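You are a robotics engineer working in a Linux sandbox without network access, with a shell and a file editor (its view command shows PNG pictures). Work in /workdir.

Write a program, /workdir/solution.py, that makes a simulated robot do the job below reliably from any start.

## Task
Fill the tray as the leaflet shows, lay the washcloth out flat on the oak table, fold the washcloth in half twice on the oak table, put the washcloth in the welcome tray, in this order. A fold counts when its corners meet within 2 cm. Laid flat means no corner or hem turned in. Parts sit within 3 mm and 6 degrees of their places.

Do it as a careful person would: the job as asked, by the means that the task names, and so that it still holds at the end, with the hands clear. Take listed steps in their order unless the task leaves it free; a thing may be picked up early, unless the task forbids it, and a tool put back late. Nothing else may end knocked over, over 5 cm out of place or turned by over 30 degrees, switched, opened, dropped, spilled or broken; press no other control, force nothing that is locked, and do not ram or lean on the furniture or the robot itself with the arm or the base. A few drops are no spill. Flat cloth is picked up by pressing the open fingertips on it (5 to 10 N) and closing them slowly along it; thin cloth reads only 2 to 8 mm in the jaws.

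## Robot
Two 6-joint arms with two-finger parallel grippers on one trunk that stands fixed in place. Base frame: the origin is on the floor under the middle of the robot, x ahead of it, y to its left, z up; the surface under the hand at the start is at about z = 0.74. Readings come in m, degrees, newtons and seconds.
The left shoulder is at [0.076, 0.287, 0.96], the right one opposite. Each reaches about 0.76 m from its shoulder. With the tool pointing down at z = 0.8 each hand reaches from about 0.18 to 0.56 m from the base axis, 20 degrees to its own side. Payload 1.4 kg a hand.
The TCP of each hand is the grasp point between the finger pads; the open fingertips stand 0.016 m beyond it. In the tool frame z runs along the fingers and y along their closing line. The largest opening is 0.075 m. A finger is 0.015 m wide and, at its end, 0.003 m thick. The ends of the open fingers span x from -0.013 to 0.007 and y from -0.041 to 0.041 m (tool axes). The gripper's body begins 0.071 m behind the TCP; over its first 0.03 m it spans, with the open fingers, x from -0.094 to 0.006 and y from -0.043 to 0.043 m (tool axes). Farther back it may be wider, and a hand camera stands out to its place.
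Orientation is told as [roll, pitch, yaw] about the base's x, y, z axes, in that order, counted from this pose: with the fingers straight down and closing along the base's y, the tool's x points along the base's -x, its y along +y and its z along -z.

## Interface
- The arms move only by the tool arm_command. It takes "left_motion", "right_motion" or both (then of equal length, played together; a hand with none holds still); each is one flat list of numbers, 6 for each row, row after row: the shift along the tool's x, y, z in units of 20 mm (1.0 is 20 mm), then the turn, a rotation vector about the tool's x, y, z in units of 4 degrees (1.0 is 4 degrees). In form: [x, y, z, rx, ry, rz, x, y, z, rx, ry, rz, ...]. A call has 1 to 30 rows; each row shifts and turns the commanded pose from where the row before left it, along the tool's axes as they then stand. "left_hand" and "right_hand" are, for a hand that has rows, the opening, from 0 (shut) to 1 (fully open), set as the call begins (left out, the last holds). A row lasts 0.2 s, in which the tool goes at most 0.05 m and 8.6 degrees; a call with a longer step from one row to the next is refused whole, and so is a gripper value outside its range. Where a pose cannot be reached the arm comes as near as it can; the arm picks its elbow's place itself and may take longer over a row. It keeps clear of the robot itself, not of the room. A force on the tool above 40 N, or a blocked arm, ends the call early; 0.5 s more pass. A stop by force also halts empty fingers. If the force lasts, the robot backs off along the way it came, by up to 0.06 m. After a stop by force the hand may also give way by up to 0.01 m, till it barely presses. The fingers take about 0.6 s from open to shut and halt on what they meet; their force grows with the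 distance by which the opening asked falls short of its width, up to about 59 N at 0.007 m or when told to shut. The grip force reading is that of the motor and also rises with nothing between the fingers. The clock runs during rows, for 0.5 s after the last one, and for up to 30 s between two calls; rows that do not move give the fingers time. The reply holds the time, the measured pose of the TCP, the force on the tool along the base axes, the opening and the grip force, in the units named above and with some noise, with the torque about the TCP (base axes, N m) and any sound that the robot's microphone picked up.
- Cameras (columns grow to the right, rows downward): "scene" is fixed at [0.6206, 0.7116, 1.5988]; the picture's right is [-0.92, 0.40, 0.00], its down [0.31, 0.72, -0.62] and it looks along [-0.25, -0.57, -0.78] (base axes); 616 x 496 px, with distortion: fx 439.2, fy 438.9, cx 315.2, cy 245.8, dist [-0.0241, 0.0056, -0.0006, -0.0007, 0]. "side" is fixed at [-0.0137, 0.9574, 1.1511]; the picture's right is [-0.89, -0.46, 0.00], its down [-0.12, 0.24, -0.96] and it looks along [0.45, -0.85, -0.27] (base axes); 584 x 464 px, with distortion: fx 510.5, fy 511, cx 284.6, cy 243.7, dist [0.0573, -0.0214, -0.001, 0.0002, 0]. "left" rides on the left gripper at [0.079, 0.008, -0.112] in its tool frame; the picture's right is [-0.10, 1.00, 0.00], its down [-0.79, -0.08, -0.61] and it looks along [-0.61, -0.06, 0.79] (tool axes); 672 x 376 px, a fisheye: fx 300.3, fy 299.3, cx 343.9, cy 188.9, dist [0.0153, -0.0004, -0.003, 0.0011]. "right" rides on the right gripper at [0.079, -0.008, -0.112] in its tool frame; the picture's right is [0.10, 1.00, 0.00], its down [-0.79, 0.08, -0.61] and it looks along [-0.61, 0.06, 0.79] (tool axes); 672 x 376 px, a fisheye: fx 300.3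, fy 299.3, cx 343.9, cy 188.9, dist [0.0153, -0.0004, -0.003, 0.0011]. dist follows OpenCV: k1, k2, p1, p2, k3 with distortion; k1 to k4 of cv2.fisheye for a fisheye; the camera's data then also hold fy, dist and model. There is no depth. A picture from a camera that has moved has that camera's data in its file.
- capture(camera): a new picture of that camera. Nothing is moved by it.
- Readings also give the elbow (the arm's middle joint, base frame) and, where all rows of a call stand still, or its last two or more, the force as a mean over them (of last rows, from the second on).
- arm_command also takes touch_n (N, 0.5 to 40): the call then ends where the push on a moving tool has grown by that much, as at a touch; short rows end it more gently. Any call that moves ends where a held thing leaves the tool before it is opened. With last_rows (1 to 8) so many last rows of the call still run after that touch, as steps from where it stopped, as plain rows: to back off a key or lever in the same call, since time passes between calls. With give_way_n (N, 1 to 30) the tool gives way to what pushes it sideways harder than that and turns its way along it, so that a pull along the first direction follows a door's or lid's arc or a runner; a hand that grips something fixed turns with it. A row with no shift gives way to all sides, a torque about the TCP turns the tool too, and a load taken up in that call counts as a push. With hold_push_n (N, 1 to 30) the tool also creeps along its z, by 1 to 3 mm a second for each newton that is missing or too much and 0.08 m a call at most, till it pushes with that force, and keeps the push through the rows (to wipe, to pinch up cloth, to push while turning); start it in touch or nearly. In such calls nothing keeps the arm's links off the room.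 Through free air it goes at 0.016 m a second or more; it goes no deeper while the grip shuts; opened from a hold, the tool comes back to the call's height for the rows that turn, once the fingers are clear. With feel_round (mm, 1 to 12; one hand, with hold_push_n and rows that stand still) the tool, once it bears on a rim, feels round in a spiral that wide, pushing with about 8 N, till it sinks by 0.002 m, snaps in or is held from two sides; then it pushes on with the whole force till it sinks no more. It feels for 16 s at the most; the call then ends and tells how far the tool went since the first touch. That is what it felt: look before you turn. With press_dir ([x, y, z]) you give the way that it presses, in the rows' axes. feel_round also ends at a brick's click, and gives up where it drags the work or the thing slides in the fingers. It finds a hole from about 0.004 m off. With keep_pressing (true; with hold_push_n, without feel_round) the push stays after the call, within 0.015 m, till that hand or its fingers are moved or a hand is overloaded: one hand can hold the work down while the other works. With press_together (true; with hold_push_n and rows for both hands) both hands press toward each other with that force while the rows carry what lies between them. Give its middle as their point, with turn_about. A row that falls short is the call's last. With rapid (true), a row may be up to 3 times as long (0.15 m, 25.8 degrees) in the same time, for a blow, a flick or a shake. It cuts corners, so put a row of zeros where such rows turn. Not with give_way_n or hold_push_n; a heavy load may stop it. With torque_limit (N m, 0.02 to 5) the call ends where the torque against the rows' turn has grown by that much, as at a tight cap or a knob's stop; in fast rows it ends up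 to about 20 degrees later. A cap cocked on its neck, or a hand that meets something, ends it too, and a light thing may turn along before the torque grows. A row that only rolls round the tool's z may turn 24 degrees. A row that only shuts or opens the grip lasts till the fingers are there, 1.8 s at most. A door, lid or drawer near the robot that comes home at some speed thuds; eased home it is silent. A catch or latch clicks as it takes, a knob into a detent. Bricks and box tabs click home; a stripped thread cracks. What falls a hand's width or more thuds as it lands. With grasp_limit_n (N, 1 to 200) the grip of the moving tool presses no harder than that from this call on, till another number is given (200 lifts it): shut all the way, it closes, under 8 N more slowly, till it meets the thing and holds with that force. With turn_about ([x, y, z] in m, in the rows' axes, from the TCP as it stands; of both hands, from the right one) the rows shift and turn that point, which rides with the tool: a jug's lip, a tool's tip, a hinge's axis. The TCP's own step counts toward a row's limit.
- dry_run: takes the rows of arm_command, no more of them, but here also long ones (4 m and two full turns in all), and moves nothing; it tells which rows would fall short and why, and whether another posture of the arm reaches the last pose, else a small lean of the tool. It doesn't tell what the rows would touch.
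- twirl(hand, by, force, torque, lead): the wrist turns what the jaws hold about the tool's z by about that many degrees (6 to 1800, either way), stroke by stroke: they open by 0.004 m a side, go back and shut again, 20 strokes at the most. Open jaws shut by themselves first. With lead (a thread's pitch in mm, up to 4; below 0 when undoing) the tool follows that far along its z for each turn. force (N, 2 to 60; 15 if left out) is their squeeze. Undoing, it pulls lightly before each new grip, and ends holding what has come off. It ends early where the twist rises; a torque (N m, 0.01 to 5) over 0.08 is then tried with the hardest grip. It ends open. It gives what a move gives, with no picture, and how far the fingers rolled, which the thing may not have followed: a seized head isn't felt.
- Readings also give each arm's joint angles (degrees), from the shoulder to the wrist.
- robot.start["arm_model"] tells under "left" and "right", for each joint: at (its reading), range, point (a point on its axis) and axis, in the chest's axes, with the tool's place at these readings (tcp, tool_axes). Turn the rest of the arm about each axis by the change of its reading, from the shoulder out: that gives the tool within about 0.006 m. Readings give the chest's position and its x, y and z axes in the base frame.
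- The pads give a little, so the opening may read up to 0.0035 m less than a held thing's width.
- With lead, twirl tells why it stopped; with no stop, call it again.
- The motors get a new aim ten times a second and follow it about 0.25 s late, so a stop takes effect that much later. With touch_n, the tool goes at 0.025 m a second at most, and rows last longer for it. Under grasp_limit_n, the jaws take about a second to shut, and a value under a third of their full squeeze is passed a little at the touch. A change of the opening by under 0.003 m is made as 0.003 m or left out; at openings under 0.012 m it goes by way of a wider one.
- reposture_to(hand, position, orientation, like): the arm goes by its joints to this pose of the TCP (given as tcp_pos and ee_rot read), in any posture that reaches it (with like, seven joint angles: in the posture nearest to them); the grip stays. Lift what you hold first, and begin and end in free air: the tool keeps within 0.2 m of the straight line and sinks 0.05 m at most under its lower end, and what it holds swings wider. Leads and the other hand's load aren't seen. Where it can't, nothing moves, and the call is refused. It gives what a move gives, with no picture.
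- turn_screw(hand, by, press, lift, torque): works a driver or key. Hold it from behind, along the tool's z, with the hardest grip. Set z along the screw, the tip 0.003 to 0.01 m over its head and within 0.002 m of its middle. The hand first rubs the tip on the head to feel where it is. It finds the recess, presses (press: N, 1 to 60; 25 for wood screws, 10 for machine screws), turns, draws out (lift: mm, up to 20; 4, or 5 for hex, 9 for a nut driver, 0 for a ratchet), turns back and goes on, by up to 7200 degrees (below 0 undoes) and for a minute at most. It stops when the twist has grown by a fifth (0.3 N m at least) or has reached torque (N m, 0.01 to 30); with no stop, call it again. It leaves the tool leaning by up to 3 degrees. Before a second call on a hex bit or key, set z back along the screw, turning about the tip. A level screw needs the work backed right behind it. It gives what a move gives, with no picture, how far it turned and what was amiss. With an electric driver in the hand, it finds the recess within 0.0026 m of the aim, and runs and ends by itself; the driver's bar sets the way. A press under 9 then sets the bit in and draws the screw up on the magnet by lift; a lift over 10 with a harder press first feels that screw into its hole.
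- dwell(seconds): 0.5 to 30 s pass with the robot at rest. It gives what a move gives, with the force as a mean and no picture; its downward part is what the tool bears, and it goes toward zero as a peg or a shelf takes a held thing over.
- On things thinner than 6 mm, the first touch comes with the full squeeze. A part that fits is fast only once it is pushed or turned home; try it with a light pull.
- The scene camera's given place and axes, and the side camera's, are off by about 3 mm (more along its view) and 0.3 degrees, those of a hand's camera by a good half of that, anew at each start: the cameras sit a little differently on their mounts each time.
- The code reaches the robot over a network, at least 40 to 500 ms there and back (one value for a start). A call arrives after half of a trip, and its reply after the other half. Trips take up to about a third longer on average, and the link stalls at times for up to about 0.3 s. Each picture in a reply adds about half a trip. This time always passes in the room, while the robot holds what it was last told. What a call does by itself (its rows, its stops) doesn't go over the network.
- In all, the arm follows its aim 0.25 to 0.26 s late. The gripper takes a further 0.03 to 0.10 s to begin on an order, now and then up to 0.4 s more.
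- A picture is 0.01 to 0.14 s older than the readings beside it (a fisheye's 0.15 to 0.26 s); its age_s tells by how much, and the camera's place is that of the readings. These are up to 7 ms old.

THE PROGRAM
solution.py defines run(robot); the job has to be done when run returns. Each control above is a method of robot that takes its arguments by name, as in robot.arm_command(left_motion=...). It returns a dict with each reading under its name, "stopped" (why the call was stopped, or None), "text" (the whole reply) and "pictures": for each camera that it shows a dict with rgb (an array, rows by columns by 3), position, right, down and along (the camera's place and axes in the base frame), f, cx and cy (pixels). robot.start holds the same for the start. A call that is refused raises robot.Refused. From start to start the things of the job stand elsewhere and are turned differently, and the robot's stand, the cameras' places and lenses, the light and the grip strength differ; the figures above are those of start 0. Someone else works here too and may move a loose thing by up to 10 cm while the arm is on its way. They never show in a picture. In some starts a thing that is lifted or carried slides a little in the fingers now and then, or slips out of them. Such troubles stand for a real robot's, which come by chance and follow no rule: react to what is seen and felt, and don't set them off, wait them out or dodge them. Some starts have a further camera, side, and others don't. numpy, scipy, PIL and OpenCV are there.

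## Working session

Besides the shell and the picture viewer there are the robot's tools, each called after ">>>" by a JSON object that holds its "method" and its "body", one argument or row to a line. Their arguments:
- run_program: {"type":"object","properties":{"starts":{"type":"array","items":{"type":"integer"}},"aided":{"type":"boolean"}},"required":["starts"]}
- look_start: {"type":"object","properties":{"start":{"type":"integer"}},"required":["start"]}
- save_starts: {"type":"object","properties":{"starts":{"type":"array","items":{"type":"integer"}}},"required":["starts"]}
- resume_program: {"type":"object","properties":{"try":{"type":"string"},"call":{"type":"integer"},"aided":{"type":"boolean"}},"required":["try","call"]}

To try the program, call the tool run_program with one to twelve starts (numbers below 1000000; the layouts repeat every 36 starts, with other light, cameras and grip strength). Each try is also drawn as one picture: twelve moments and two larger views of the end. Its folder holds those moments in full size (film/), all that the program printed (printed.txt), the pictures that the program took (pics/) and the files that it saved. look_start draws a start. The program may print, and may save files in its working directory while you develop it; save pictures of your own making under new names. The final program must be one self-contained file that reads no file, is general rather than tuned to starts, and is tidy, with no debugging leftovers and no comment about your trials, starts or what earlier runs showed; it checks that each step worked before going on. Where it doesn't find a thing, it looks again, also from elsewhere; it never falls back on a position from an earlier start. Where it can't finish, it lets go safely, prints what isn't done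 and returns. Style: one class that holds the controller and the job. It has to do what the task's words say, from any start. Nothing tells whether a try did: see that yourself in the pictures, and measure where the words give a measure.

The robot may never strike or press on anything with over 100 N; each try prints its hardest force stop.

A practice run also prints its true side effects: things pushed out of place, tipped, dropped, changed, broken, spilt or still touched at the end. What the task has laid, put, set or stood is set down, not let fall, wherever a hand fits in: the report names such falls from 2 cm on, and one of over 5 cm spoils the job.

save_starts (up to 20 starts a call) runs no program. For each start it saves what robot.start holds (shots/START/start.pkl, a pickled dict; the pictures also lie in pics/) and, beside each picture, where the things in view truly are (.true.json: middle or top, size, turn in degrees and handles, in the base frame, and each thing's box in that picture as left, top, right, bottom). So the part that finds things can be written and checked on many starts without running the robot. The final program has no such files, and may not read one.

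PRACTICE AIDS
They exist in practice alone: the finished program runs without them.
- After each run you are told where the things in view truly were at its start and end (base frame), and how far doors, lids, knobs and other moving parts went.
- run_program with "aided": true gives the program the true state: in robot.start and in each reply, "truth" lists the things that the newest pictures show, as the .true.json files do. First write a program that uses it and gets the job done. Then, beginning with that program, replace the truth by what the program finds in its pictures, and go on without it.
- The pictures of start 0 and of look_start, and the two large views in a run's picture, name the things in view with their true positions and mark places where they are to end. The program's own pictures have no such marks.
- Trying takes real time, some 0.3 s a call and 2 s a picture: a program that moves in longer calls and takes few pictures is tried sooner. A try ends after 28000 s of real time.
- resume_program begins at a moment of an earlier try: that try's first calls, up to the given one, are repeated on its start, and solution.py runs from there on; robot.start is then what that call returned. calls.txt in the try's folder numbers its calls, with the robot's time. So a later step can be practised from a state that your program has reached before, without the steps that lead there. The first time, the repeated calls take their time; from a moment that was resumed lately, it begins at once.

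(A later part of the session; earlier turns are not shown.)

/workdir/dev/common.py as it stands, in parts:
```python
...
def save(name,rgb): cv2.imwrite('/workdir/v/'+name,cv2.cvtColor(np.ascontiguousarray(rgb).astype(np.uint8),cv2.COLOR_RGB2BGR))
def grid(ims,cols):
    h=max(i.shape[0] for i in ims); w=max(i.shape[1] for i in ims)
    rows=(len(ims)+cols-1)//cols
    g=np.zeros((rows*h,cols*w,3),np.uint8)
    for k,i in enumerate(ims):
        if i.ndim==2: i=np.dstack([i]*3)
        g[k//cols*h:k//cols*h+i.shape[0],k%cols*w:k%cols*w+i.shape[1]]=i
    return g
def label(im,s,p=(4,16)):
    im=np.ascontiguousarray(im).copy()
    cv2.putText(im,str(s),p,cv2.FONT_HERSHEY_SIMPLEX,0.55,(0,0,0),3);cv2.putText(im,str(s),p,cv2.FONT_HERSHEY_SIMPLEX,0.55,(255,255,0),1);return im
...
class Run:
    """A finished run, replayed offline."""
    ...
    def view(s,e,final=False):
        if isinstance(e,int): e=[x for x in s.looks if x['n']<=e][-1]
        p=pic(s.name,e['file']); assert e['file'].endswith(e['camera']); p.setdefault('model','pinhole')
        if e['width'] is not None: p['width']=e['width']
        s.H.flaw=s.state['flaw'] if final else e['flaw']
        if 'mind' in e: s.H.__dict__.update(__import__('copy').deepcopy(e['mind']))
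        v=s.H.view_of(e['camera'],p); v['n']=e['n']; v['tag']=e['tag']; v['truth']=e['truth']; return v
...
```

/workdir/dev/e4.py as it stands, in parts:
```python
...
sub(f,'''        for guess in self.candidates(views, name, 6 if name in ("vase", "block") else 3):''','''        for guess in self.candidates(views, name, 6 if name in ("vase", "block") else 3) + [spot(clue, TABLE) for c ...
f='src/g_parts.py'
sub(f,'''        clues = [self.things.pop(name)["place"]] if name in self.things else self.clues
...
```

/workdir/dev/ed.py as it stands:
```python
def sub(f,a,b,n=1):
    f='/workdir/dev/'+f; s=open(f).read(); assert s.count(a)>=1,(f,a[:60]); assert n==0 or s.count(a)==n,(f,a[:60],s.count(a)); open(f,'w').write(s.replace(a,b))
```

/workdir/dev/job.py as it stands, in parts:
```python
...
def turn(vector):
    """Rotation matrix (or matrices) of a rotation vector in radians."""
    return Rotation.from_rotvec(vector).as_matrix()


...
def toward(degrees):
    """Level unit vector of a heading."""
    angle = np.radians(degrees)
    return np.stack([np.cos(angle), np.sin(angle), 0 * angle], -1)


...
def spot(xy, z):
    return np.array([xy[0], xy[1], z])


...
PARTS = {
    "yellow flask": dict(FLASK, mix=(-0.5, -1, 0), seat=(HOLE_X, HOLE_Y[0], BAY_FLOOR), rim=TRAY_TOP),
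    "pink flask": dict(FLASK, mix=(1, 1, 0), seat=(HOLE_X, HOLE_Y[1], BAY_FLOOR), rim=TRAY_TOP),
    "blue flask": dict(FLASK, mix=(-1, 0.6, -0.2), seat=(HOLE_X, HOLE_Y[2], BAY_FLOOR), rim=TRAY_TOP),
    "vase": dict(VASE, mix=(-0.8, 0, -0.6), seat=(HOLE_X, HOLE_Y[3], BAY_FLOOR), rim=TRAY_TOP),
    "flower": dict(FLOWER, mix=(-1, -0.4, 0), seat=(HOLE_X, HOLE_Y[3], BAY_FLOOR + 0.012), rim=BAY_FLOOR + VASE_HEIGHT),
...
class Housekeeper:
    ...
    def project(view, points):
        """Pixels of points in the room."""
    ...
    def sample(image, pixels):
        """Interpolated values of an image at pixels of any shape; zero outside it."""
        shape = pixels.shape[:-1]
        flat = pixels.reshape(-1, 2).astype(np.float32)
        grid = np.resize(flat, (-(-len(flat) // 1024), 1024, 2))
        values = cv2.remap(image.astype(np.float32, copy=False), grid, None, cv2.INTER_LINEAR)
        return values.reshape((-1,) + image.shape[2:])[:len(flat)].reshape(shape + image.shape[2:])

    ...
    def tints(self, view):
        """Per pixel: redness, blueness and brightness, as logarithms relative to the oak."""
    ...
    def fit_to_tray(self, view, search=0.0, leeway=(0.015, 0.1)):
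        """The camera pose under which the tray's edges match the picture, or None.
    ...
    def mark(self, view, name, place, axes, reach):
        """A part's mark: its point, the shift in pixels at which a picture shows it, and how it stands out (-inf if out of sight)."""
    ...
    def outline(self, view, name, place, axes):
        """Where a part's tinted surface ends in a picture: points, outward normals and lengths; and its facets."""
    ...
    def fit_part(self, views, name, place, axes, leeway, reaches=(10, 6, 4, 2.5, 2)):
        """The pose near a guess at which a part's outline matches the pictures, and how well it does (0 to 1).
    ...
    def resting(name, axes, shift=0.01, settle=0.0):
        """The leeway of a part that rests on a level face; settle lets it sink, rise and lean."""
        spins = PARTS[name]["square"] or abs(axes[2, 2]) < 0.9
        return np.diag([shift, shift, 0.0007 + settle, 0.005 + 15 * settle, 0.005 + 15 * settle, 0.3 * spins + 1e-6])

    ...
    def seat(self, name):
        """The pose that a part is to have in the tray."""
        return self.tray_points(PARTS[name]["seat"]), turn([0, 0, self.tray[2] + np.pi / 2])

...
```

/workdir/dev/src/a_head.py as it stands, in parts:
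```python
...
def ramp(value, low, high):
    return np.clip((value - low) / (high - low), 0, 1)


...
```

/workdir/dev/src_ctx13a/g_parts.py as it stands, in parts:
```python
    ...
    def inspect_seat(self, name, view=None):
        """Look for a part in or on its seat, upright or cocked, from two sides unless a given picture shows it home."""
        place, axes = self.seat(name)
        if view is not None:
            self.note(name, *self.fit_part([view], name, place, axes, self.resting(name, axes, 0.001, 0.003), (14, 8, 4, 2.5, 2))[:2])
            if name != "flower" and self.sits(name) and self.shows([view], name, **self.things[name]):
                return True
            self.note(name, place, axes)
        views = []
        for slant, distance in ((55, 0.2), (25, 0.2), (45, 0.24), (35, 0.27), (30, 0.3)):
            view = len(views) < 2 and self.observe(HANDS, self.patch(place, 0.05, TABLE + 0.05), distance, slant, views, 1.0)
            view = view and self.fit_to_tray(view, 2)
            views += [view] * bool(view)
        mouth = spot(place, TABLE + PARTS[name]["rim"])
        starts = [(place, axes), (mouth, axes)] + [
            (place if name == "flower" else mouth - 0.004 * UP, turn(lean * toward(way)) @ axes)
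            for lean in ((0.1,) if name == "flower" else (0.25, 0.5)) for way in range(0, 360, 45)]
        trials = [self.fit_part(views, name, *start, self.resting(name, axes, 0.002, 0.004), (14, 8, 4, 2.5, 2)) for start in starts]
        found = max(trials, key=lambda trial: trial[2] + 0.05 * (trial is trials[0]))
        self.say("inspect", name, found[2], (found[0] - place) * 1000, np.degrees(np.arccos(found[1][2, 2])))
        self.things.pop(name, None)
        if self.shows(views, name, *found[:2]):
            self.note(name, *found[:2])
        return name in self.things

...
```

```bash
cd /workdir/dev; cat src/f_find.py; cat t81.py
```

```text
    # ------------------------------------------------------------------ finding the parts

    def likeness(self, view, name):
        """Per pixel, from 0 to 1: how much it has the colour of a thing."""
        if view.get("sought") != name:
            red, blue, bright = np.moveaxis(self.tints(view), -1, 0)
            off_wood = red + blue
            if name == "yellow flask":
                like = ramp(-off_wood, 0.12, 0.3) * ramp(red, 0.05, 0.15)
            elif name == "pink flask":
                like = ramp(off_wood, 0.18, 0.38) * ramp(red - blue, 0, 0.15) * ramp(blue, -0.25, -0.1)
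            elif name == "blue flask":
                like = ramp(blue - red, 0.25, 0.45) * ramp(off_wood, 0.35, 0.25) * ramp(bright, -0.1, -0.4)
            elif name == "soap":
                like = ramp(-off_wood, 0.07, 0.18) * ramp(red, 0.08, 0)
            elif name == "flower":
                like = ramp(-off_wood, 0.15, 0.35) * ramp(red, -0.05, -0.2)
            elif name == "cloth":
                like = ramp(off_wood, 0.3, 0.5) * ramp(blue - red, 0.05, 0.2) * ramp(blue, 0.25, 0.4)
            elif name == "vase":
                around = cv2.morphologyEx(bright, cv2.MORPH_CLOSE, np.ones((91, 91), np.uint8))
                like = ramp(around - bright, 0.35, 0.7) * ramp(red, 0.25, 0.15) * ramp(abs(off_wood), 0.3, 0.2) * ramp(blue - red, 0.55, 0.4)
            else:
                like = ramp(abs(off_wood), 0.25, 0.15) * ramp(abs(red), 0.3, 0.2)
            view.update(sought=name, likeness=np.float32(like))
        return view["likeness"]

    def pinholes(self, view):
        """Per pixel, from 0 to 1: how much it is a small dark hole in a lighter face."""
        bright = np.ascontiguousarray(self.tints(view)[..., 2])
        lines = [np.ones((1, 15)), np.ones((15, 1)), np.eye(11), np.eye(11)[::-1]]
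        around = np.min([cv2.morphologyEx(bright, cv2.MORPH_CLOSE, np.uint8(line)) for line in lines], 0)
        return cv2.dilate(np.float32(ramp(around - bright, 0.15, 0.6)), np.ones((5, 5), np.uint8))

    def mark(self, view, name, place, axes, reach):
        """A part's mark: its point, the shift in pixels at which a picture shows it, and how it stands out (-inf if out of sight)."""
        height, radius, tint = PARTS[name]["mark"]
        point = place + height * axes[:, 2]
        sight = unit(view["place"] - point)
        if sight @ axes[:, 2] < 0.15 or not self.in_sight(view, point[None])[0]:
            return point, np.zeros(2), -np.inf
        circle = radius * toward(np.arange(12) * 30.0)[:, :2] @ np.linalg.svd([sight if name == "flower" else axes[:, 2]])[2][1:]
        marks = np.linspace(-reach, reach, 2 * int(min(2 * reach, 16)) + 1)
        shifts = np.stack(np.meshgrid(marks, marks), -1).reshape(-1, 1, 2)
        image = np.ascontiguousarray(self.tints(view)[..., tint])
        inner, outer = (self.sample(image, self.project(view, point + ring) + shifts)
                        for ring in (np.concatenate([0.2 * circle[::3], 0.6 * circle]), 1.5 * circle))
        depth = (np.partition(outer, 2, axis=1)[:, 2] - inner.mean(1)) * (1 + (name == "flower"))
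        weight = np.clip(depth - 0.6 * depth.max(), 1e-9, None) * (size(shifts[:, 0] - shifts[depth.argmax()]) < 5)
        return point, weight @ shifts[:, 0] / weight.sum(), depth.max()

    def outline(self, view, name, place, axes):
        """Where a part's tinted surface ends in a picture: points, outward normals and lengths; and its facets."""
        part = PARTS[name]
        points = place + part["mesh"] @ axes.T
        pixels = self.project(view, points)
        after, beside = np.roll(points, -1, 1), np.roll(pixels, -1, 1)
        one, two = beside[1:] - pixels[:-1], pixels[1:] - beside[:-1]
        area = (one[..., 1] * two[..., 0] - one[..., 0] * two[..., 1]) / 2
        shown = np.int8((area > 0) & part["tinted"][:, None])
        rings, sides = np.diff(np.pad(shown, ((1, 1), (0, 0))), axis=0), np.roll(shown, 1, 1) - shown
        middles = np.concatenate([((points + after) / 2)[rings != 0], ((points[:-1] + points[1:]) / 2)[sides != 0]])
        along = np.concatenate([((beside - pixels) * rings[..., None])[rings != 0],
                                ((pixels[1:] - pixels[:-1]) * sides[..., None])[sides != 0]])
        facets = ((points[:-1] + after[1:]) / 2)[shown > 0]
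        lengths, areas = size(along), area[shown > 0]
        if part["crown"] is not None and (view["place"] - place) @ axes[:, 2] > part["crown"][0, 2]:
            cover = np.zeros(view["free"].shape, np.float32)
            cv2.fillConvexPoly(cover, cv2.convexHull(np.int32(self.project(view, place + part["crown"] @ axes.T))), 1)
            lengths = lengths * (1 - self.sample(cover, self.project(view, middles)))
            areas = areas * (1 - self.sample(cover, self.project(view, facets)))
        return middles, unit(along[:, ::-1] * [-1, 1]), lengths * self.in_sight(view, middles), facets, areas * self.in_sight(view, facets)

    def in_sight(self, view, points):
        """Which points are in a picture's free pixels and neither behind the tray nor inside the seated vase."""
        rays = view["place"] - points
        rise = (TABLE + TRAY_TOP - points[:, 2:]) / np.maximum(rays[:, 2:], 1e-3)
        local = self.tray_local(points + rise * rays)
        over_tray = (abs(local[:, :2]) < TRAY_HALF).all(1) & ~(abs(local[:, :2] - (BAY[0], 0)) < BAY[1:]).all(1)
        hidden = over_tray & (rise[:, 0] > 0)
        if "vase" in self.seated:
            within = points - self.seat("vase")[0]
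            hidden |= (size(within[:, :2]) < 0.012) & (within[:, 2] < VASE_HEIGHT - 0.0005)
        return self.clear(view, self.project(view, points)) & ~hidden

    def steps(self, view, name, pixels, normals, reach):
        """How far along the normals a part's edge lies from these pixels, and how clear it is."""
        if "smooth" not in view:
            view["smooth"] = cv2.GaussianBlur(view["rgb"].astype(np.float32), (0, 0), 0.7)
        offsets = np.linspace(-reach, reach, 25)
        half = max(0.75, reach / 6)
        inner, outer = (pixels + (offsets + shift)[:, None, None] * normals for shift in (-half, half))
        colours = [self.sample(view["smooth"], side) for side in (inner, outer)]
        response = size(colours[0] - colours[1]) / (size(colours[0] + colours[1]).mean(0) / 2 + 20)
        mix = PARTS[name]["mix"]
        if mix is not None:
            fall = (self.sample(self.tints(view), inner) - self.sample(self.tints(view), outer)) @ np.float32(mix)
            response = np.sqrt(response * np.clip(fall, 0, None))
            if reach > 3:
                response *= 0.2 + 0.8 * self.sample(self.likeness(view, name), inner - 1.5 * normals)
        return self.peaks(response, offsets)

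    def evidence(self, view, name, place, axes, reach):
        """Points of a part's outline and mark, directions in the picture, how far off they show, their sizes and clearness."""
        points, normals, lengths = self.outline(view, name, place, axes)[:3]
        miss = strength = np.zeros(len(points))
        if lengths.sum() > 10:
            miss, strength = self.steps(view, name, self.project(view, points), normals, reach)
        rows = [(points, normals, miss, np.minimum(lengths, 8), ramp(strength, 0.02, 0.08))]
        if PARTS[name]["mark"]:
            point, shift, depth = self.mark(view, name, place, axes, reach)
            if np.isfinite(depth):
                rows.append(([point] * 2, np.eye(2), shift, np.full(2, 6 / size(point - view["place"])), np.full(2, ramp(depth, 0.2, MARKED))))
        return [np.concatenate(column) for column in zip(*rows)]

    def fit_part(self, views, name, place, axes, leeway, reaches=(10, 6, 4, 2.5, 2)):
        """The pose near a guess at which a part's outline matches the pictures, and how well it does (0 to 1).

        leeway holds, as columns, the shifts and turns by which the guess may be off.
        """
        pivot = PARTS[name]["balls"][:, :3].mean(0)
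        middle, first, moved = place + axes @ pivot, axes, np.zeros(leeway.shape[1])
        if not views:
            return place, axes, 0.0
        for reach in reaches:
            rows = []
            for view in views:
                points, normals, miss, lengths, clear = self.evidence(view, name, place, axes, reach)
                shifts = leeway[:3].T[:, None] + np.cross(leeway[3:].T[:, None], points - place - axes @ pivot)
                effect = ((self.project(view, points + 0.01 * shifts) - self.project(view, points)) * normals).sum(-1).T / 0.01
                rows.append((effect, miss, lengths, lengths * clear))
            effect, miss, lengths, weight = (np.concatenate(column) for column in zip(*rows))
            trust = weight
            for _ in range(4):
                change = np.linalg.solve(effect.T @ (effect * trust[:, None] / 8) + np.eye(len(moved)), effect.T @ (trust * miss / 8) - moved)
                rest = miss - effect @ change
                trust = weight / (1 + (3 * rest / reach) ** 2)
            moved += change
            axes = turn(leeway[3:] @ moved) @ first
            place = middle + leeway[:3] @ moved - axes @ pivot
        alike, whole = self.coverage(views, name, place, axes) + (18, 30)
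        return place, axes, float(weight @ ramp(abs(rest), 1.6, 0.8) / max(lengths.sum(), 40) * ramp(alike / whole, 0.1, 0.6))

    def coverage(self, views, name, place, axes):
        """How many of the pixels that a part would cover have its colour, and how many it would cover."""
        counts = np.zeros(2)
        for view in views:
            facets, areas = self.outline(view, name, place, axes)[3:]
            if len(facets):
                counts += areas @ self.sample(self.likeness(view, name), self.project(view, facets)), areas.sum()
        return counts

    @staticmethod
    def resting(name, axes, shift=0.01, settle=0.0):
        """The leeway of a part that rests on a level face; settle lets it sink, rise and lean."""
        spins = PARTS[name]["square"] or abs(axes[2, 2]) < 0.9
        return np.diag([shift, shift, 0.0007 + settle, 0.005 + 15 * settle, 0.005 + 15 * settle, 0.3 * spins + 1e-6])

    def floor(self, xy):
        """Height of the table, the tray's top or the bay's floor at a spot."""
        local = self.tray_local(spot(xy, TABLE))
        if (abs(local[:2] - (BAY[0], 0)) < BAY[1:]).all():
            return TABLE + BAY_FLOOR
        return TABLE + TRAY_TOP * (abs(local[:2]) < TRAY_HALF).all()

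    @staticmethod
    def attitudes(name, fallen):
        """The axes with which a part may rest."""
        upright = [turn(np.radians(yaw) * UP) for yaw in (range(0, 90 if name == "block" else 180, 22) if PARTS[name]["square"] else [0])]
        if name == "soap":
            return upright + [axes @ turn([np.pi / 2, 0, 0]) for axes in upright * fallen]
        lean = turn([0, np.radians(75 if name == "flower" else 90), 0])
        lies = name == "flower" or fallen and name != "block"
        upright += [turn([np.pi, 0, 0])] * (fallen and name == "flower")
        return upright + [turn(np.radians(yaw) * UP) @ lean for yaw in range(0, 360 * lies, 15 if name == "flower" else 30)]

    def candidates(self, views, name, count=3):
        """Spots on the table at which the pictures agree in showing the colour of a part."""
        cell = 0.005
        heights = {"vase": (0.022, 0.036), "flower": (0.012,), "soap": (0.016,), "block": (0.028,)}.get(name, (0.012, 0.053))
        grid = self.level_grid((0.15, -0.6), (0.82, 0.42), TABLE, cell)
        votes, seen = np.zeros((2, len(heights)) + grid.shape[:2])
        for view, (k, height) in itertools.product(views, enumerate(heights)):
            pixels = self.project(view, grid + height * UP)
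            like = self.pinholes(view) if name == "block" else self.likeness(view, name)
            weight = self.clear(view, pixels) * np.minimum(1, 0.35 / size(grid - view["place"])) ** 2
            found = self.sample(cv2.GaussianBlur(like, (0, 0), 1.5), pixels)
            if name != "block":
                found = ndimage.gaussian_filter(found, 0.8) - ndimage.uniform_filter(found, 17)
            votes[k] += weight * found
            seen[k] += weight
        score = (votes / (seen + 0.15)).mean(0)
        if name == "block":
            score *= (abs(self.tray_local(grid)[..., :2]) > TRAY_HALF).any(-1)
        score *= grid[..., 0] < self.backdrop
        for other in self.things.keys() & {"soap"} - {name}:
            score *= size((grid - self.middle(other))[..., :2]) > 0.03
        spots = []
        for _ in range(count):
            best = grid.reshape(-1, 3)[score.argmax()]
            if score.max() > 0.04:
                spots.append(best)
            score[size(grid - best) < 0.04] = 0
        return spots

    def open_end(self, views, place, axes):
        """The vase's pose, turned over if the pictures show its bore at the other end, and whether they show the bore."""
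        poses = [(place, axes), (place + VASE_HEIGHT * axes[:, 2], axes * [1, -1, -1])]
        depths = [max(self.mark(view, "vase", *pose, 6)[2] for view in views) for pose in poses]
        if max(depths) > MARKED:
            return *poses[np.argmax(depths)], True
        return *poses[int(np.isfinite(depths[0]))], False

    def head_end(self, views, place, axes):
        """The flower's pose, turned end for end if it then accounts for more of the green in the pictures."""
        middle, swing = place + 0.0335 * axes[:, 2], turn(np.pi * (UP if abs(axes[2, 2]) < 0.9 else axes[:, 0]))
        other, leeway = swing @ axes, self.resting("flower", axes)
        poses = [(place, axes)] + [self.fit_part(views, "flower", middle + swing @ (place - middle) + shift * spot(other[:, 2], 0), other, leeway)[:2]
                                   for shift in (-0.015, 0, 0.015)]
        gains = np.array([self.coverage(views, "flower", *pose) @ (2, -1) for pose in poses])
        return poses[gains.argmax() if gains.max() > gains[0] + 20 else 0]

    def find(self, views, name, fallen=False, clues=()):
        """The best pose of a part in these pictures, at a clue or elsewhere, with its match; None if nothing is like it."""
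        part, found = PARTS[name], []
        pivot = part["balls"][:, :3].mean(0)
        for guess in self.candidates(views, name, 6 if name in ("vase", "block") else 3) + [spot(clue, TABLE) for clue in clues]:
            showing = [view for view in views if self.in_sight(view, guess + np.array([[0, 0, 0.03]]))[0]]
            showing = sorted(showing, key=lambda view: size(view["place"] - guess))[:4]
            trials = []
            for axes in self.attitudes(name, fallen) * bool(showing):
                mesh = part["mesh"] @ axes.T
                tinted = mesh[:-1][part["tinted"]].mean((0, 1))
                place = spot(guess - tinted, self.floor(guess) - mesh[..., 2].min())
                trials.append(self.fit_part(showing[:2], name, place, axes, self.resting(name, axes), (14, 8, 4)))
            for place, axes, _ in sorted(trials, key=lambda trial: -trial[2])[:3] * 4:
                spin = turn(self.dice.normal(0, 0.25) * UP)
                place, axes = place + axes @ pivot - spin @ axes @ pivot + spot(self.dice.normal(0, 0.008, 2), 0), spin @ axes
                trials.append(self.fit_part(showing[:2], name, place, axes, self.resting(name, axes), (14, 8, 4)))
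            for place, axes, _ in sorted(trials, key=lambda trial: -trial[2])[:3]:
                place, axes, _ = self.fit_part(showing, name, place, axes, self.resting(name, axes), (6, 4, 2.5, 2))
                if name == "flower":
                    place, axes = self.head_end(showing, place, axes)
                matches = [self.fit_part([view], name, place, axes, self.resting(name, axes) / 5, (4, 2.5, 2))[2] for view in showing]
                match = np.mean(sorted(matches)[-3:])
                if name == "block":
                    match *= 0.3 + 0.7 * ramp(max(self.mark(view, name, place, axes, 4)[2] for view in showing), 0.2, MARKED)
                if name == "vase":
                    place, axes, sure = self.open_end(showing, place, axes)
                    match *= 1 if sure else 0.6 if fallen else 0.3
                found.append((place, axes, match * (0.85 if name == "soap" and abs(axes[2, 2]) < 0.9 else 1)))
        return max(found, key=lambda trial: trial[2], default=None)
import sys
from common import *
import job as jb
from devtools_names import NAMES
R=Run(sys.argv[1]); H=R.H; name=sys.argv[2]; ns=[int(x) for x in sys.argv[3:]]
ims=[]
for n in ns:
    v=R.view(n); t=v['truth'].get(NAMES[name]); k=3
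    if H.load and H.load['name']==name and v['camera']==H.load['hand']: place,axes=H.load_pose(*v['tool'])
    elif name in H.things: place,axes=H.things[name]['place'],H.things[name]['axes']
    elif H.load: place,axes=H.seat(name); place=place+.02*jb.UP
    else: place,axes=H.seat(name)
    mesh=jb.PARTS[name]['mesh']; c=H.project(v,place+axes[:,2]*mesh[...,2].mean())
    im=cv2.resize((255*(v['rgb']/255.)**.6).astype(np.uint8),None,fx=k,fy=k,interpolation=cv2.INTER_CUBIC)
    for p in H.project(v,place+(mesh[[1,-2]] if name!="flower" else mesh[:,::8]).reshape(-1,3)@axes.T): cv2.circle(im,(int((p[0]+.5)*k),int((p[1]+.5)*k)),1,(255,255,0),-1)
    x,y=int(c[0]*k),int(c[1]*k); im=np.pad(im,((250,250),(250,250),(0,0)))[y+20:y+480,x+30:x+470]
    ims.append(label(im,f"{v['n']} {v['camera']} tilt {t and t['tilt']}"))
save('a.png',grid(ims,4))
```

```bash
cd /workdir/dev; cat common.py | sed -n 1,80p; python3 - <<'E'
from common import *
for r,a,b in (('049_start2',379,389),('049_start8',263,276)):
    R=Run(r)
    print([(e['n'],e['camera'],e['tag']) for e in R.log if a<=e['n']<=b and e['kind']=='capture'])
E
grep -h "inspect flower" ../runs/04[2-9]_*/notes.txt | awk '{print}' | sed 's/.*inspect flower//' | tr -d '[]' | awk '{printf "%.2f z=%.1f t=%.1f | ", $1,$4,$5} NR%6==0{print ""}'
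```

```text
import pickle, json, numpy as np, cv2, glob, os
def start(i): return pickle.load(open(f'/workdir/shots/{i}/start.pkl','rb'))
def truth(i):
    d={}
    for f in sorted(glob.glob(f'/workdir/shots/{i}/pics/*.true.json')):
        for t in json.load(open(f))['things']:
            k=t['name']+(' top' if 'top' in t else '')
            d.setdefault(k,t)
    return d
def save(name,rgb): cv2.imwrite('/workdir/v/'+name,cv2.cvtColor(np.ascontiguousarray(rgb).astype(np.uint8),cv2.COLOR_RGB2BGR))
def grid(ims,cols):
    h=max(i.shape[0] for i in ims); w=max(i.shape[1] for i in ims)
    rows=(len(ims)+cols-1)//cols
    g=np.zeros((rows*h,cols*w,3),np.uint8)
    for k,i in enumerate(ims):
        if i.ndim==2: i=np.dstack([i]*3)
        g[k//cols*h:k//cols*h+i.shape[0],k%cols*w:k%cols*w+i.shape[1]]=i
    return g
def label(im,s,p=(4,16)):
    im=np.ascontiguousarray(im).copy()
    cv2.putText(im,str(s),p,cv2.FONT_HERSHEY_SIMPLEX,0.55,(0,0,0),3);cv2.putText(im,str(s),p,cv2.FONT_HERSHEY_SIMPLEX,0.55,(255,255,0),1);return im
def pic(run,name):
    b=f'/workdir/runs/{run}/pics/{name}'
    d=json.load(open(b+'.json'))
    for k in ('position','right','down','along','dist'): d[k]=np.array(d[k],float)
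    d['rgb']=cv2.cvtColor(cv2.imread(b+'.png'),cv2.COLOR_BGR2RGB)
    return d
def picnames(run,cam=''):
    return sorted(os.path.basename(f)[:-4] for f in glob.glob(f'/workdir/runs/{run}/pics/*{cam}.png'))
class Fake:
    def __init__(s,st): s.start=st
def job(i):
    import job as jb
    return jb.Housekeeper(Fake(start(i)))
np.set_printoptions(linewidth=200,suppress=True,precision=3)
class Run:
    """A finished run, replayed offline."""
    def __init__(s,name):
        import job as jb
        if not os.path.isdir(f'/workdir/runs/{name}'): name=os.path.basename(sorted(glob.glob(f'/workdir/runs/{name}*'))[-1])
        s.name=name; d=pickle.load(open(f'/workdir/runs/{name}/log.pkl','rb')); s.log=d['log']; s.state=d['state']
        s.H=jb.Housekeeper(Fake(d['start'])); s.H.__dict__.update({k:v for k,v in d['state'].items() if k in ('flaw','tray','things','sightings','arm','mount','backdrop')})
        caps=[e for e in s.log if e['kind']=='capture']
        names=sorted(picnames(name),key=lambda n:int(n.split('_')[0]))
        for e,n in zip(caps[::-1],names[::-1]): e['file']=n
        s.looks=[e for e in caps if 'camera' in e]
        T=[t for t in d['start'].get('truth') or [] if t['name']=='welcome tray' and 'top' in t]
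        s.true_tray=np.array(T[0]['top'][:2])+[.047,0] if T else None
    def own(s,p,tray=None):
        if s.true_tray is None: s.true_tray=np.array(truth(int(s.name.split('start')[1].split('_')[0])%36)['welcome tray top']['top'][:2])+[.047,0]
        return s.H.tray_points(np.array(p,float)-[*s.true_tray,.74],tray)
    def view(s,e,final=False):
        if isinstance(e,int): e=[x for x in s.looks if x['n']<=e][-1]
        p=pic(s.name,e['file']); assert e['file'].endswith(e['camera']); p.setdefault('model','pinhole')
        if e['width'] is not None: p['width']=e['width']
        s.H.flaw=s.state['flaw'] if final else e['flaw']
        if 'mind' in e: s.H.__dict__.update(__import__('copy').deepcopy(e['mind']))
        v=s.H.view_of(e['camera'],p); v['n']=e['n']; v['tag']=e['tag']; v['truth']=e['truth']; return v
    def views(s,f=lambda e:True,final=False): return [s.view(e,final) for e in s.looks if f(e)]
def mark(H,v,pts,col=(255,255,0),im=None,r=3,k=1):
    im=v['rgb'].copy() if im is None else im
    for p in H.project(v,np.array(pts,float).reshape(-1,3)): cv2.circle(im,(int((p[0]+.5)*k),int((p[1]+.5)*k)),r,col,1)
    return im
def ortho(H,v,c,half,cell,z=0.742):
    g=H.level_grid((c[0]-half,c[1]-half),(c[0]+half-1e-9,c[1]+half-1e-9),z,cell)[::-1,::-1]
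    px=H.project(v,g); im=H.sample(v['rgb'],px)*np.where(H.sample(v['free'],px)>.99,1,.3)[...,None]
    return np.ascontiguousarray(im.clip(0,255).astype(np.uint8))
def opix(p,c,half,cell): return (int((c[1]+half-p[1])/cell),int((c[0]+half-p[0])/cell))
[(380, 'right', 'tidy'), (382, 'right', 'tidy'), (384, 'right', 'tidy'), (386, 'right', 'tidy'), (388, 'right', 'tidy')]
[(268, 'right', 'seat flower'), (271, 'right', 'seat flower'), (273, 'right', 'seat flower'), (275, 'right', 'seat flower')]
0.60 z=0.0 t=3.8 | 0.66 z=-0.0 t=4.2 | 0.62 z=-0.2 t=4.2 | 0.54 z=0.5 t=4.1 | 0.88 z=0.5 t=4.8 | 0.28 z=0.4 t=1.7 | 
0.03 z=0.7 t=2.0 | 0.55 z=-0.5 t=2.0 | 0.28 z=-0.1 t=1.2 | 0.20 z=-0.2 t=1.3 | 0.00 z=-0.0 t=0.1 | 0.36 z=1.4 t=4.2 | 
0.07 z=-7.8 t=11.4 | 0.30 z=-0.2 t=0.9 | 0.72 z=-0.4 t=1.2 | 0.63 z=0.5 t=5.1 | 0.68 z=-0.0 t=0.9 | 0.66 z=0.7 t=4.1 | 
0.81 z=0.1 t=6.6 | 0.59 z=-0.0 t=1.0 | 0.60 z=-0.0 t=1.7 | 0.65 z=0.2 t=0.2 | 0.53 z=-8.9 t=5.5 | 0.54 z=-0.6 t=2.1 | 
0.51 z=0.4 t=3.8 | 0.00 z=-0.0 t=0.1 | 0.02 z=-0.5 t=1.4 | 0.07 z=-0.4 t=2.1 | 0.41 z=-8.7 t=6.8 | 0.19 z=-2.4 t=8.2 | 
0.04 z=4.6 t=2.5 | 0.12 z=-1.2 t=2.3 | 0.50 z=-0.1 t=3.0 | 0.64 z=0.0 t=4.8 | 0.92 z=-0.2 t=0.4 | 0.94 z=0.3 t=1.3 | 
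0.77 z=0.4 t=6.0 | 0.96 z=0.3 t=6.5 | 0.82 z=0.1 t=0.3 | 0.96 z=0.2 t=6.6 | 0.62 z=0.6 t=4.0 | 0.93 z=0.5 t=6.4 | 
0.69 z=1.0 t=3.3 | 0.94 z=0.2 t=1.0 | 0.85 z=0.3 t=1.5 | 0.91 z=-0.2 t=5.4 | 0.00 z=0.0 t=0.0 | 0.00 z=0.0 t=0.0 | 
0.91 z=-0.3 t=4.3 | 0.94 z=-0.1 t=4.9 | 0.95 z=0.1 t=5.3 | 0.97 z=0.3 t=6.6 | 0.00 z=1.1 t=1.0 | 0.00 z=-0.0 t=0.2 | 
0.61 z=0.0 t=4.7 | 0.66 z=-0.5 t=4.7 | 0.60 z=0.1 t=0.4 | 0.93 z=0.0 t=0.6 | 0.98 z=-0.0 t=1.6 | 0.97 z=0.1 t=0.5 | 
0.91 z=-0.1 t=0.5 | 0.90 z=-0.1 t=0.5 | 0.95 z=0.1 t=4.7 | 0.80 z=0.7 t=3.9 | 0.95 z=0.1 t=5.7 | 0.97 z=0.7 t=4.7 | 
0.82 z=0.1 t=4.2 | 0.95 z=0.4 t=1.5 | 0.83 z=0.1 t=1.0 | 0.89 z=0.1 t=0.3 | 0.92 z=-10.7 t=2.3 | 0.96 z=-0.5 t=3.4 | 
0.95 z=-0.5 t=4.7 | 0.97 z=0.9 t=0.7 | 0.93 z=-0.0 t=0.5 | 0.72 z=2.1 t=3.0 | 0.89 z=0.6 t=1.1 | 0.96 z=0.1 t=0.3 | 
0.90 z=-0.1 t=0.4 | 0.90 z=-0.0 t=0.5 | 0.97 z=-0.4 t=1.1 | 0.92 z=-0.1 t=0.7 | 0.92 z=-0.1 t=2.2 | 0.90 z=-0.0 t=1.1 | 
0.97 z=0.3 t=5.1 | 0.90 z=0.2 t=0.3 | 0.96 z=0.4 t=6.3 | 0.86 z=0.3 t=0.5 | 0.96 z=-0.0 t=1.3 | 0.93 z=0.7 t=0.6 | 
0.94 z=0.5 t=6.3 | 0.94 z=-0.1 t=0.3 | 0.97 z=-0.2 t=1.3 | 0.94 z=0.1 t=0.9 | 0.72 z=-1.3 t=4.5 | 0.97 z=0.2 t=0.4 | 
0.90 z=0.2 t=1.3 | 0.91 z=0.5 t=6.1 | 0.93 z=0.7 t=3.4 | 0.95 z=0.0 t=6.6 | 0.94 z=-0.3 t=0.3 | 0.91 z=-0.3 t=0.4 | 
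0.92 z=0.2 t=0.9 | 0.97 z=0.6 t=1.2 | 0.94 z=-0.3 t=3.6 | 0.93 z=-11.3 t=1.8 | 0.97 z=-0.2 t=1.1 | 0.93 z=0.0 t=0.8 | 
0.90 z=0.0 t=0.9 | 0.90 z=-0.1 t=0.5 | 0.64 z=-10.2 t=0.3 | 0.02 z=-1.8 t=2.1 | 0.93 z=-0.2 t=5.5 | 0.91 z=-0.0 t=4.4 | 
0.94 z=0.1 t=5.0 | 0.71 z=-0.4 t=0.9 | 0.82 z=0.1 t=0.9 | 0.79 z=0.3 t=0.4 | 0.89 z=-0.0 t=5.2 | 0.95 z=-0.3 t=4.6 | 
0.85 z=-10.2 t=4.5 | 0.49 z=-11.8 t=9.7 | 0.00 z=-0.0 t=0.2 | 0.92 z=-0.2 t=1.2 | 0.97 z=-0.2 t=1.4 | 0.96 z=0.0 t=1.9 | 
```

```bash
cd /workdir/dev; cat > t87.py <<'E'
import sys
from common import *
import job as jb
ims=[]
for r,ns in (('049_start2',(386,388)),('049_start8',(273,275))):
    R=Run(r); H=R.H
    views=[H.fit_to_tray(R.view(n),2) for n in ns]
    place,axes=H.seat('flower'); name='flower'
    mouth = jb.spot(place, jb.TABLE + jb.PARTS[name]["rim"])
    starts = [(place, axes), (mouth, axes)] + [(place, jb.turn(0.1 * jb.toward(way)) @ axes) for way in range(0, 360, 45)]
    trials = [H.fit_part(views, name, *s, H.resting(name, axes, 0.002, 0.004), (14, 8, 4, 2.5, 2)) for s in starts]
    print(r,[(round(t[2],2),round((t[0]-place)[2]*1000,1)) for t in trials])
    best=max(trials,key=lambda t:t[2])
    for v in views:
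        k=5; c=H.project(v,place+0.055*jb.UP)
        im=cv2.resize(v['rgb'],None,fx=k,fy=k,interpolation=cv2.INTER_CUBIC)
        for pose,col in ((best[:2],(255,0,0)),((place,axes),(255,255,0))):
            pts,nr,ln=H.outline(v,name,*pose)[:3]
            im=mark(H,v,pts[ln>0],col,im,1,k); im=mark(H,v,[pose[0]+.0645*pose[1][:,2]],col,im,6,k)
            print('   ',v['n'],H.mark(v,name,*pose,3)[1:],ln.sum(),H.fit_part([v],name,*pose,H.resting(name,axes)/100,(2,))[2])
        x,y=int(c[0]*k),int(c[1]*k); im=np.pad(im,((250,250),(250,250),(0,0)))[y+50:y+450,x+50:x+450]
        ims.append(label(im,f"{v['n']}"))
save('a.png',grid(ims,4))
E
python3 t87.py
```

```text
049_start2 [(0.61, np.float64(-10.2)), (0.05, np.float64(35.7)), (0.61, np.float64(0.2)), (0.61, np.float64(0.2)), (0.61, np.float64(0.2)), (0.64, np.float64(0.3)), (0.55, np.float64(-10.1)), (0.57, np.float64(-10.1)), (0.6, np.float64(-10.1)), (0.62, np.float64(-10.2))]
    386 (array([-0.471, -0.196]), np.float32(0.3442535)) 63.17189791193374 0.41809807963228185
    386 (array([1.422, 0.396]), np.float32(0.34314033)) 63.249644954771966 0.1588544463242456
    388 (array([ 0.061, -0.215]), np.float32(0.31093088)) 48.07230712938493 0.6790791588706152
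    388 (array([-0.886,  0.429]), np.float32(0.3085295)) 48.12090002620978 0.5919072743521503Traceback (most recent call last):
  File "/workdir/dev/t87.py", line 11, in <module>
    trials = [H.fit_part(views, name, *s, H.resting(name, axes, 0.002, 0.004), (14, 8, 4, 2.5, 2)) for s in starts]
              ~~~~~~~~~~^^^^^^^^^^^^^^^^^^^^^^^^^^^^^^^^^^^^^^^^^^^^^^^^^^^^^^^^^^^^^^^^^^^^^^^^^^
  File "/workdir/dev/job.py", line 1040, in fit_part
    points, normals, miss, lengths, clear = self.evidence(view, name, place, axes, reach)
                                            ~~~~~~~~~~~~~^^^^^^^^^^^^^^^^^^^^^^^^^^^^^^^^
  File "/workdir/dev/job.py", line 1017, in evidence
    points, normals, lengths = self.outline(view, name, place, axes)[:3]
                               ~~~~~~~~~~~~^^^^^^^^^^^^^^^^^^^^^^^^^
  File "/workdir/dev/job.py", line 968, in outline
    pixels = self.project(view, points)
  File "/workdir/dev/job.py", line 453, in project
    local = (np.asarray(points, float) - view["place"]) @ view["axes"]
                                         ~~~~^^^^^^^^^
TypeError: 'NoneType' object is not subscriptable
```

```bash
cd /workdir/dev; sed -i "s/(273,275)/(271,273,275)/; s/views=\[H.fit_to_tray(R.view(n),2) for n in ns\]/views=[v for v in [H.fit_to_tray(R.view(n),2) for n in ns] if v]/; s/best=max(trials,key=lambda t:t\[2\])/best=min(trials,key=lambda t:t[0][2])/" t87.py; python3 t87.py | sed 's/np.float[0-9]*//g'
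```

```text
049_start2 [(0.61, (-10.2)), (0.05, (35.7)), (0.61, (0.2)), (0.61, (0.2)), (0.61, (0.2)), (0.64, (0.3)), (0.55, (-10.1)), (0.57, (-10.1)), (0.6, (-10.1)), (0.62, (-10.2))]
    386 (array([-0.08 ,  0.018]), (0.45915377)) 30.68764854815084 0.3200441578098426
    386 (array([1.422, 0.396]), (0.34314033)) 63.249644954771966 0.1588544463242456
    388 (array([ 0.13 , -0.199]), (0.7382144)) 23.213078324996477 0.8952164028126731
    388 (array([-0.886,  0.429]), (0.3085295)) 48.12090002620978 0.5919072743521503
049_start8 [(0.85, (-10.4)), (0.08, (35.5)), (0.83, (-10.0)), (0.89, (-11.0)), (0.86, (-0.2)), (0.87, (-0.2)), (0.87, (-0.1)), (0.83, (-9.9)), (0.83, (-9.9)), (0.83, (-10.1))]
    271 (array([ 0.258, -0.156]), (0.7915884)) 3.2721358648894254 0.9432739936875929
    271 (array([2.172, 0.388]), (0.6998183)) 40.48137139098231 0.3885191452790109
    275 (array([-0.67 ,  0.099]), (0.7091517)) 21.52428554117109 0.8158122356968847
    275 (array([ 0.652, -0.876]), (0.39564657)) 47.47105016721956 0.7644031076138302
```

View /workdir/v/a.png

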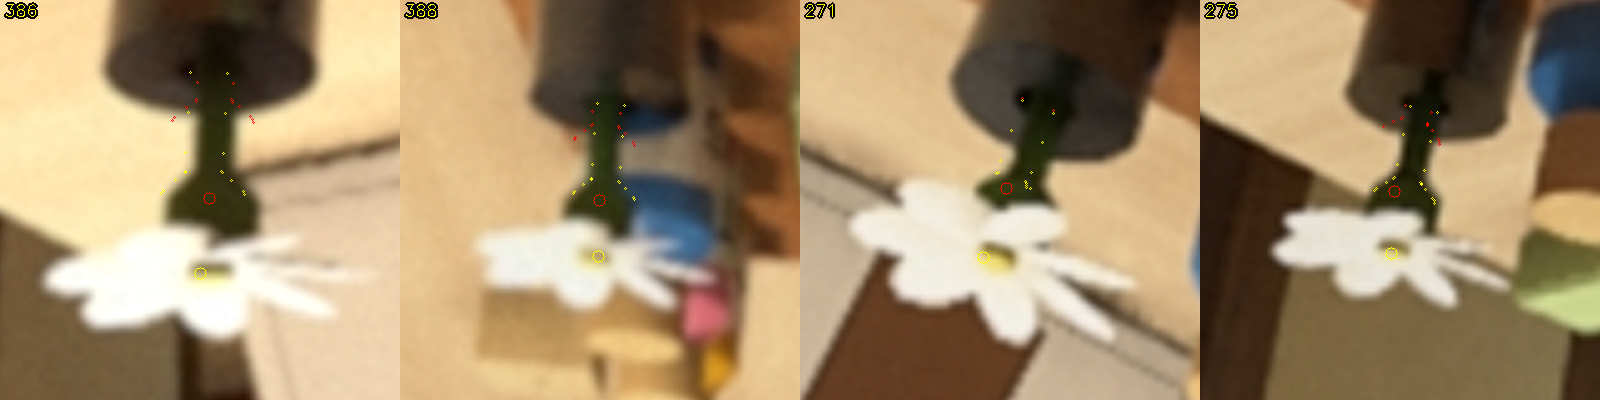

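```bash
cd /workdir/dev; python3 - <<'E'
from ed import sub
sub('src/f_find.py','''        image = np.ascontiguousarray(self.tints(view)[..., tint])
        inner, outer = (self.sample(image, self.project(view, point + ring) + shifts)
                        for ring in (np.concatenate([0.2 * circle[::3], 0.6 * circle]), 1.5 * circle))
        depth = (np.partition(outer, 2, axis=1)[:, 2] - inner.mean(1)) * (1 + (name == "flower"))
''','''        inner, outer = (self.sample(self.tints(view), self.project(view, point + ring) + shifts)
                        for ring in (np.concatenate([0.2 * circle[::3], 0.6 * circle]), 1.5 * circle))
        depth = np.partition(outer[..., tint], 2, axis=1)[:, 2] - inner[..., tint].mean(1)
        if name == "flower":
            depth *= 2 * ramp(inner[..., 2].max(1) - outer[..., 2].max(1), -0.7, -0.4)
''')
sub('src/g_parts.py','''        trials = [self.fit_part(views, name, *start, self.resting(name, axes, 0.002, 0.004), (14, 8, 4, 2.5, 2)) for start in starts]
''','''        leeway = self.resting(name, axes, 0.002, 0.004) * [1, 1, 0.2 if name == "flower" else 1, 1, 1, 1]
        trials = [self.fit_part(views, name, *start, leeway, (14, 8, 4, 2.5, 2)) for start in starts]
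''')
E
python3 build.py all; cat t78.py; cat t84.py
```

```text
import sys,re
from common import *
rows=[]
for d in sorted(sum([glob.glob(f'/workdir/runs/{a}_*') for a in sys.argv[1].split(',')],[])):
    if not os.path.exists(d+'/log.pkl'): continue
    log=pickle.load(open(d+'/log.pkl','rb'))['log']
    for l in open(d+'/notes.txt'):
        m=re.match(r'\[(\d+) t=\d+\] inspect flower (\S+) \[(.*)\] (\S+)',l)
        if m and float(m[2])>.3:
            n=int(m[1]); T={}
            for e in log:
                if e['n']<=n: T.update(e.get('truth') or {})
            f,v=T['tiare flower'],T['bud vase']
            o=(np.array(f['centre'])-v['centre'])*1000-[0,0,21.5]
            rows.append((round(float(m[4]),1),f['tilt'],o.round(0).tolist(),os.path.basename(d)[:3]+'_'+d.split('start')[1]))
rows.sort()
for r in rows: print(*r,end=' | ')
import sys,time
from common import *
import job as jb
from multiprocessing import Pool
def one(d):
    R=Run(os.path.basename(d)); H=R.H; out=[]
    groups=[]; cur=[]
    for e in R.looks:
        if e['camera'] not in jb.HANDS: continue
        if e['tag'] in('survey','search flower'):
            if cur and (cur[-1]['tag']!=e['tag'] or e['n']-cur[-1]['n']>6): groups.append(cur); cur=[]
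            cur.append(e)
    groups.append(cur)
    for g in groups[:5]:
        g=g if g[0]['tag']=='survey' else g[:3]
        T={}
        for e in R.log:
            if e['n']<=g[-1]['n']: T.update(e.get('truth') or {})
        if 'tiare flower' not in T: continue
        t=T['tiare flower']; views=[R.view(e,g[0]['tag']=='survey') for e in g]
        H.things.pop('flower',None); res=[]
        c=R.own(t['centre'])
        for use in (0,1):
            H.dice=np.random.default_rng(3)
            if not use: H.head_end=lambda v,p,a:(p,a)
            else: del H.head_end
            f=H.find(views,'flower',g[0]['tag']!='survey',[c] if g[0]['tag']!='survey' else [])
            if f is None: res.append('none'); continue
            p,a,m=f
            g2=''
            if use:
                sh=sorted([v for v in views if H.in_sight(v,(p+[0,0,.03])[None])[0]],key=lambda v:np.linalg.norm(v['place']-p))[:4]
                if sh: H.head_end(sh,p,a); g2=f" g{H.gains[0]:.0f}/{H.gains[1:].max():.0f}"
            res.append(f"{np.linalg.norm((p+.0335*a[:,2]-c)[:2])*1000:.0f}mm h{jb.wrap(jb.heading(a[:,2])-t['yaw']):.0f} t{np.degrees(np.arccos(a[2,2])):.0f}/{t['tilt']} m{m:.2f}")
        out.append(f"{os.path.basename(d)[:3]}_{d.split('start')[1]}@{g[0]['n']} "+(res[0] if res[0]==res[1] else ' => '.join(res))+g2)
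    return out
ds=[d for d in sorted(sum([glob.glob(f'/workdir/runs/{a}_*') for a in sys.argv[1].split(',')],[])) if os.path.exists(d+'/log.pkl')]
with Pool(2) as p:
    for o in p.imap(one,ds): print(*o,sep=' | ')
```

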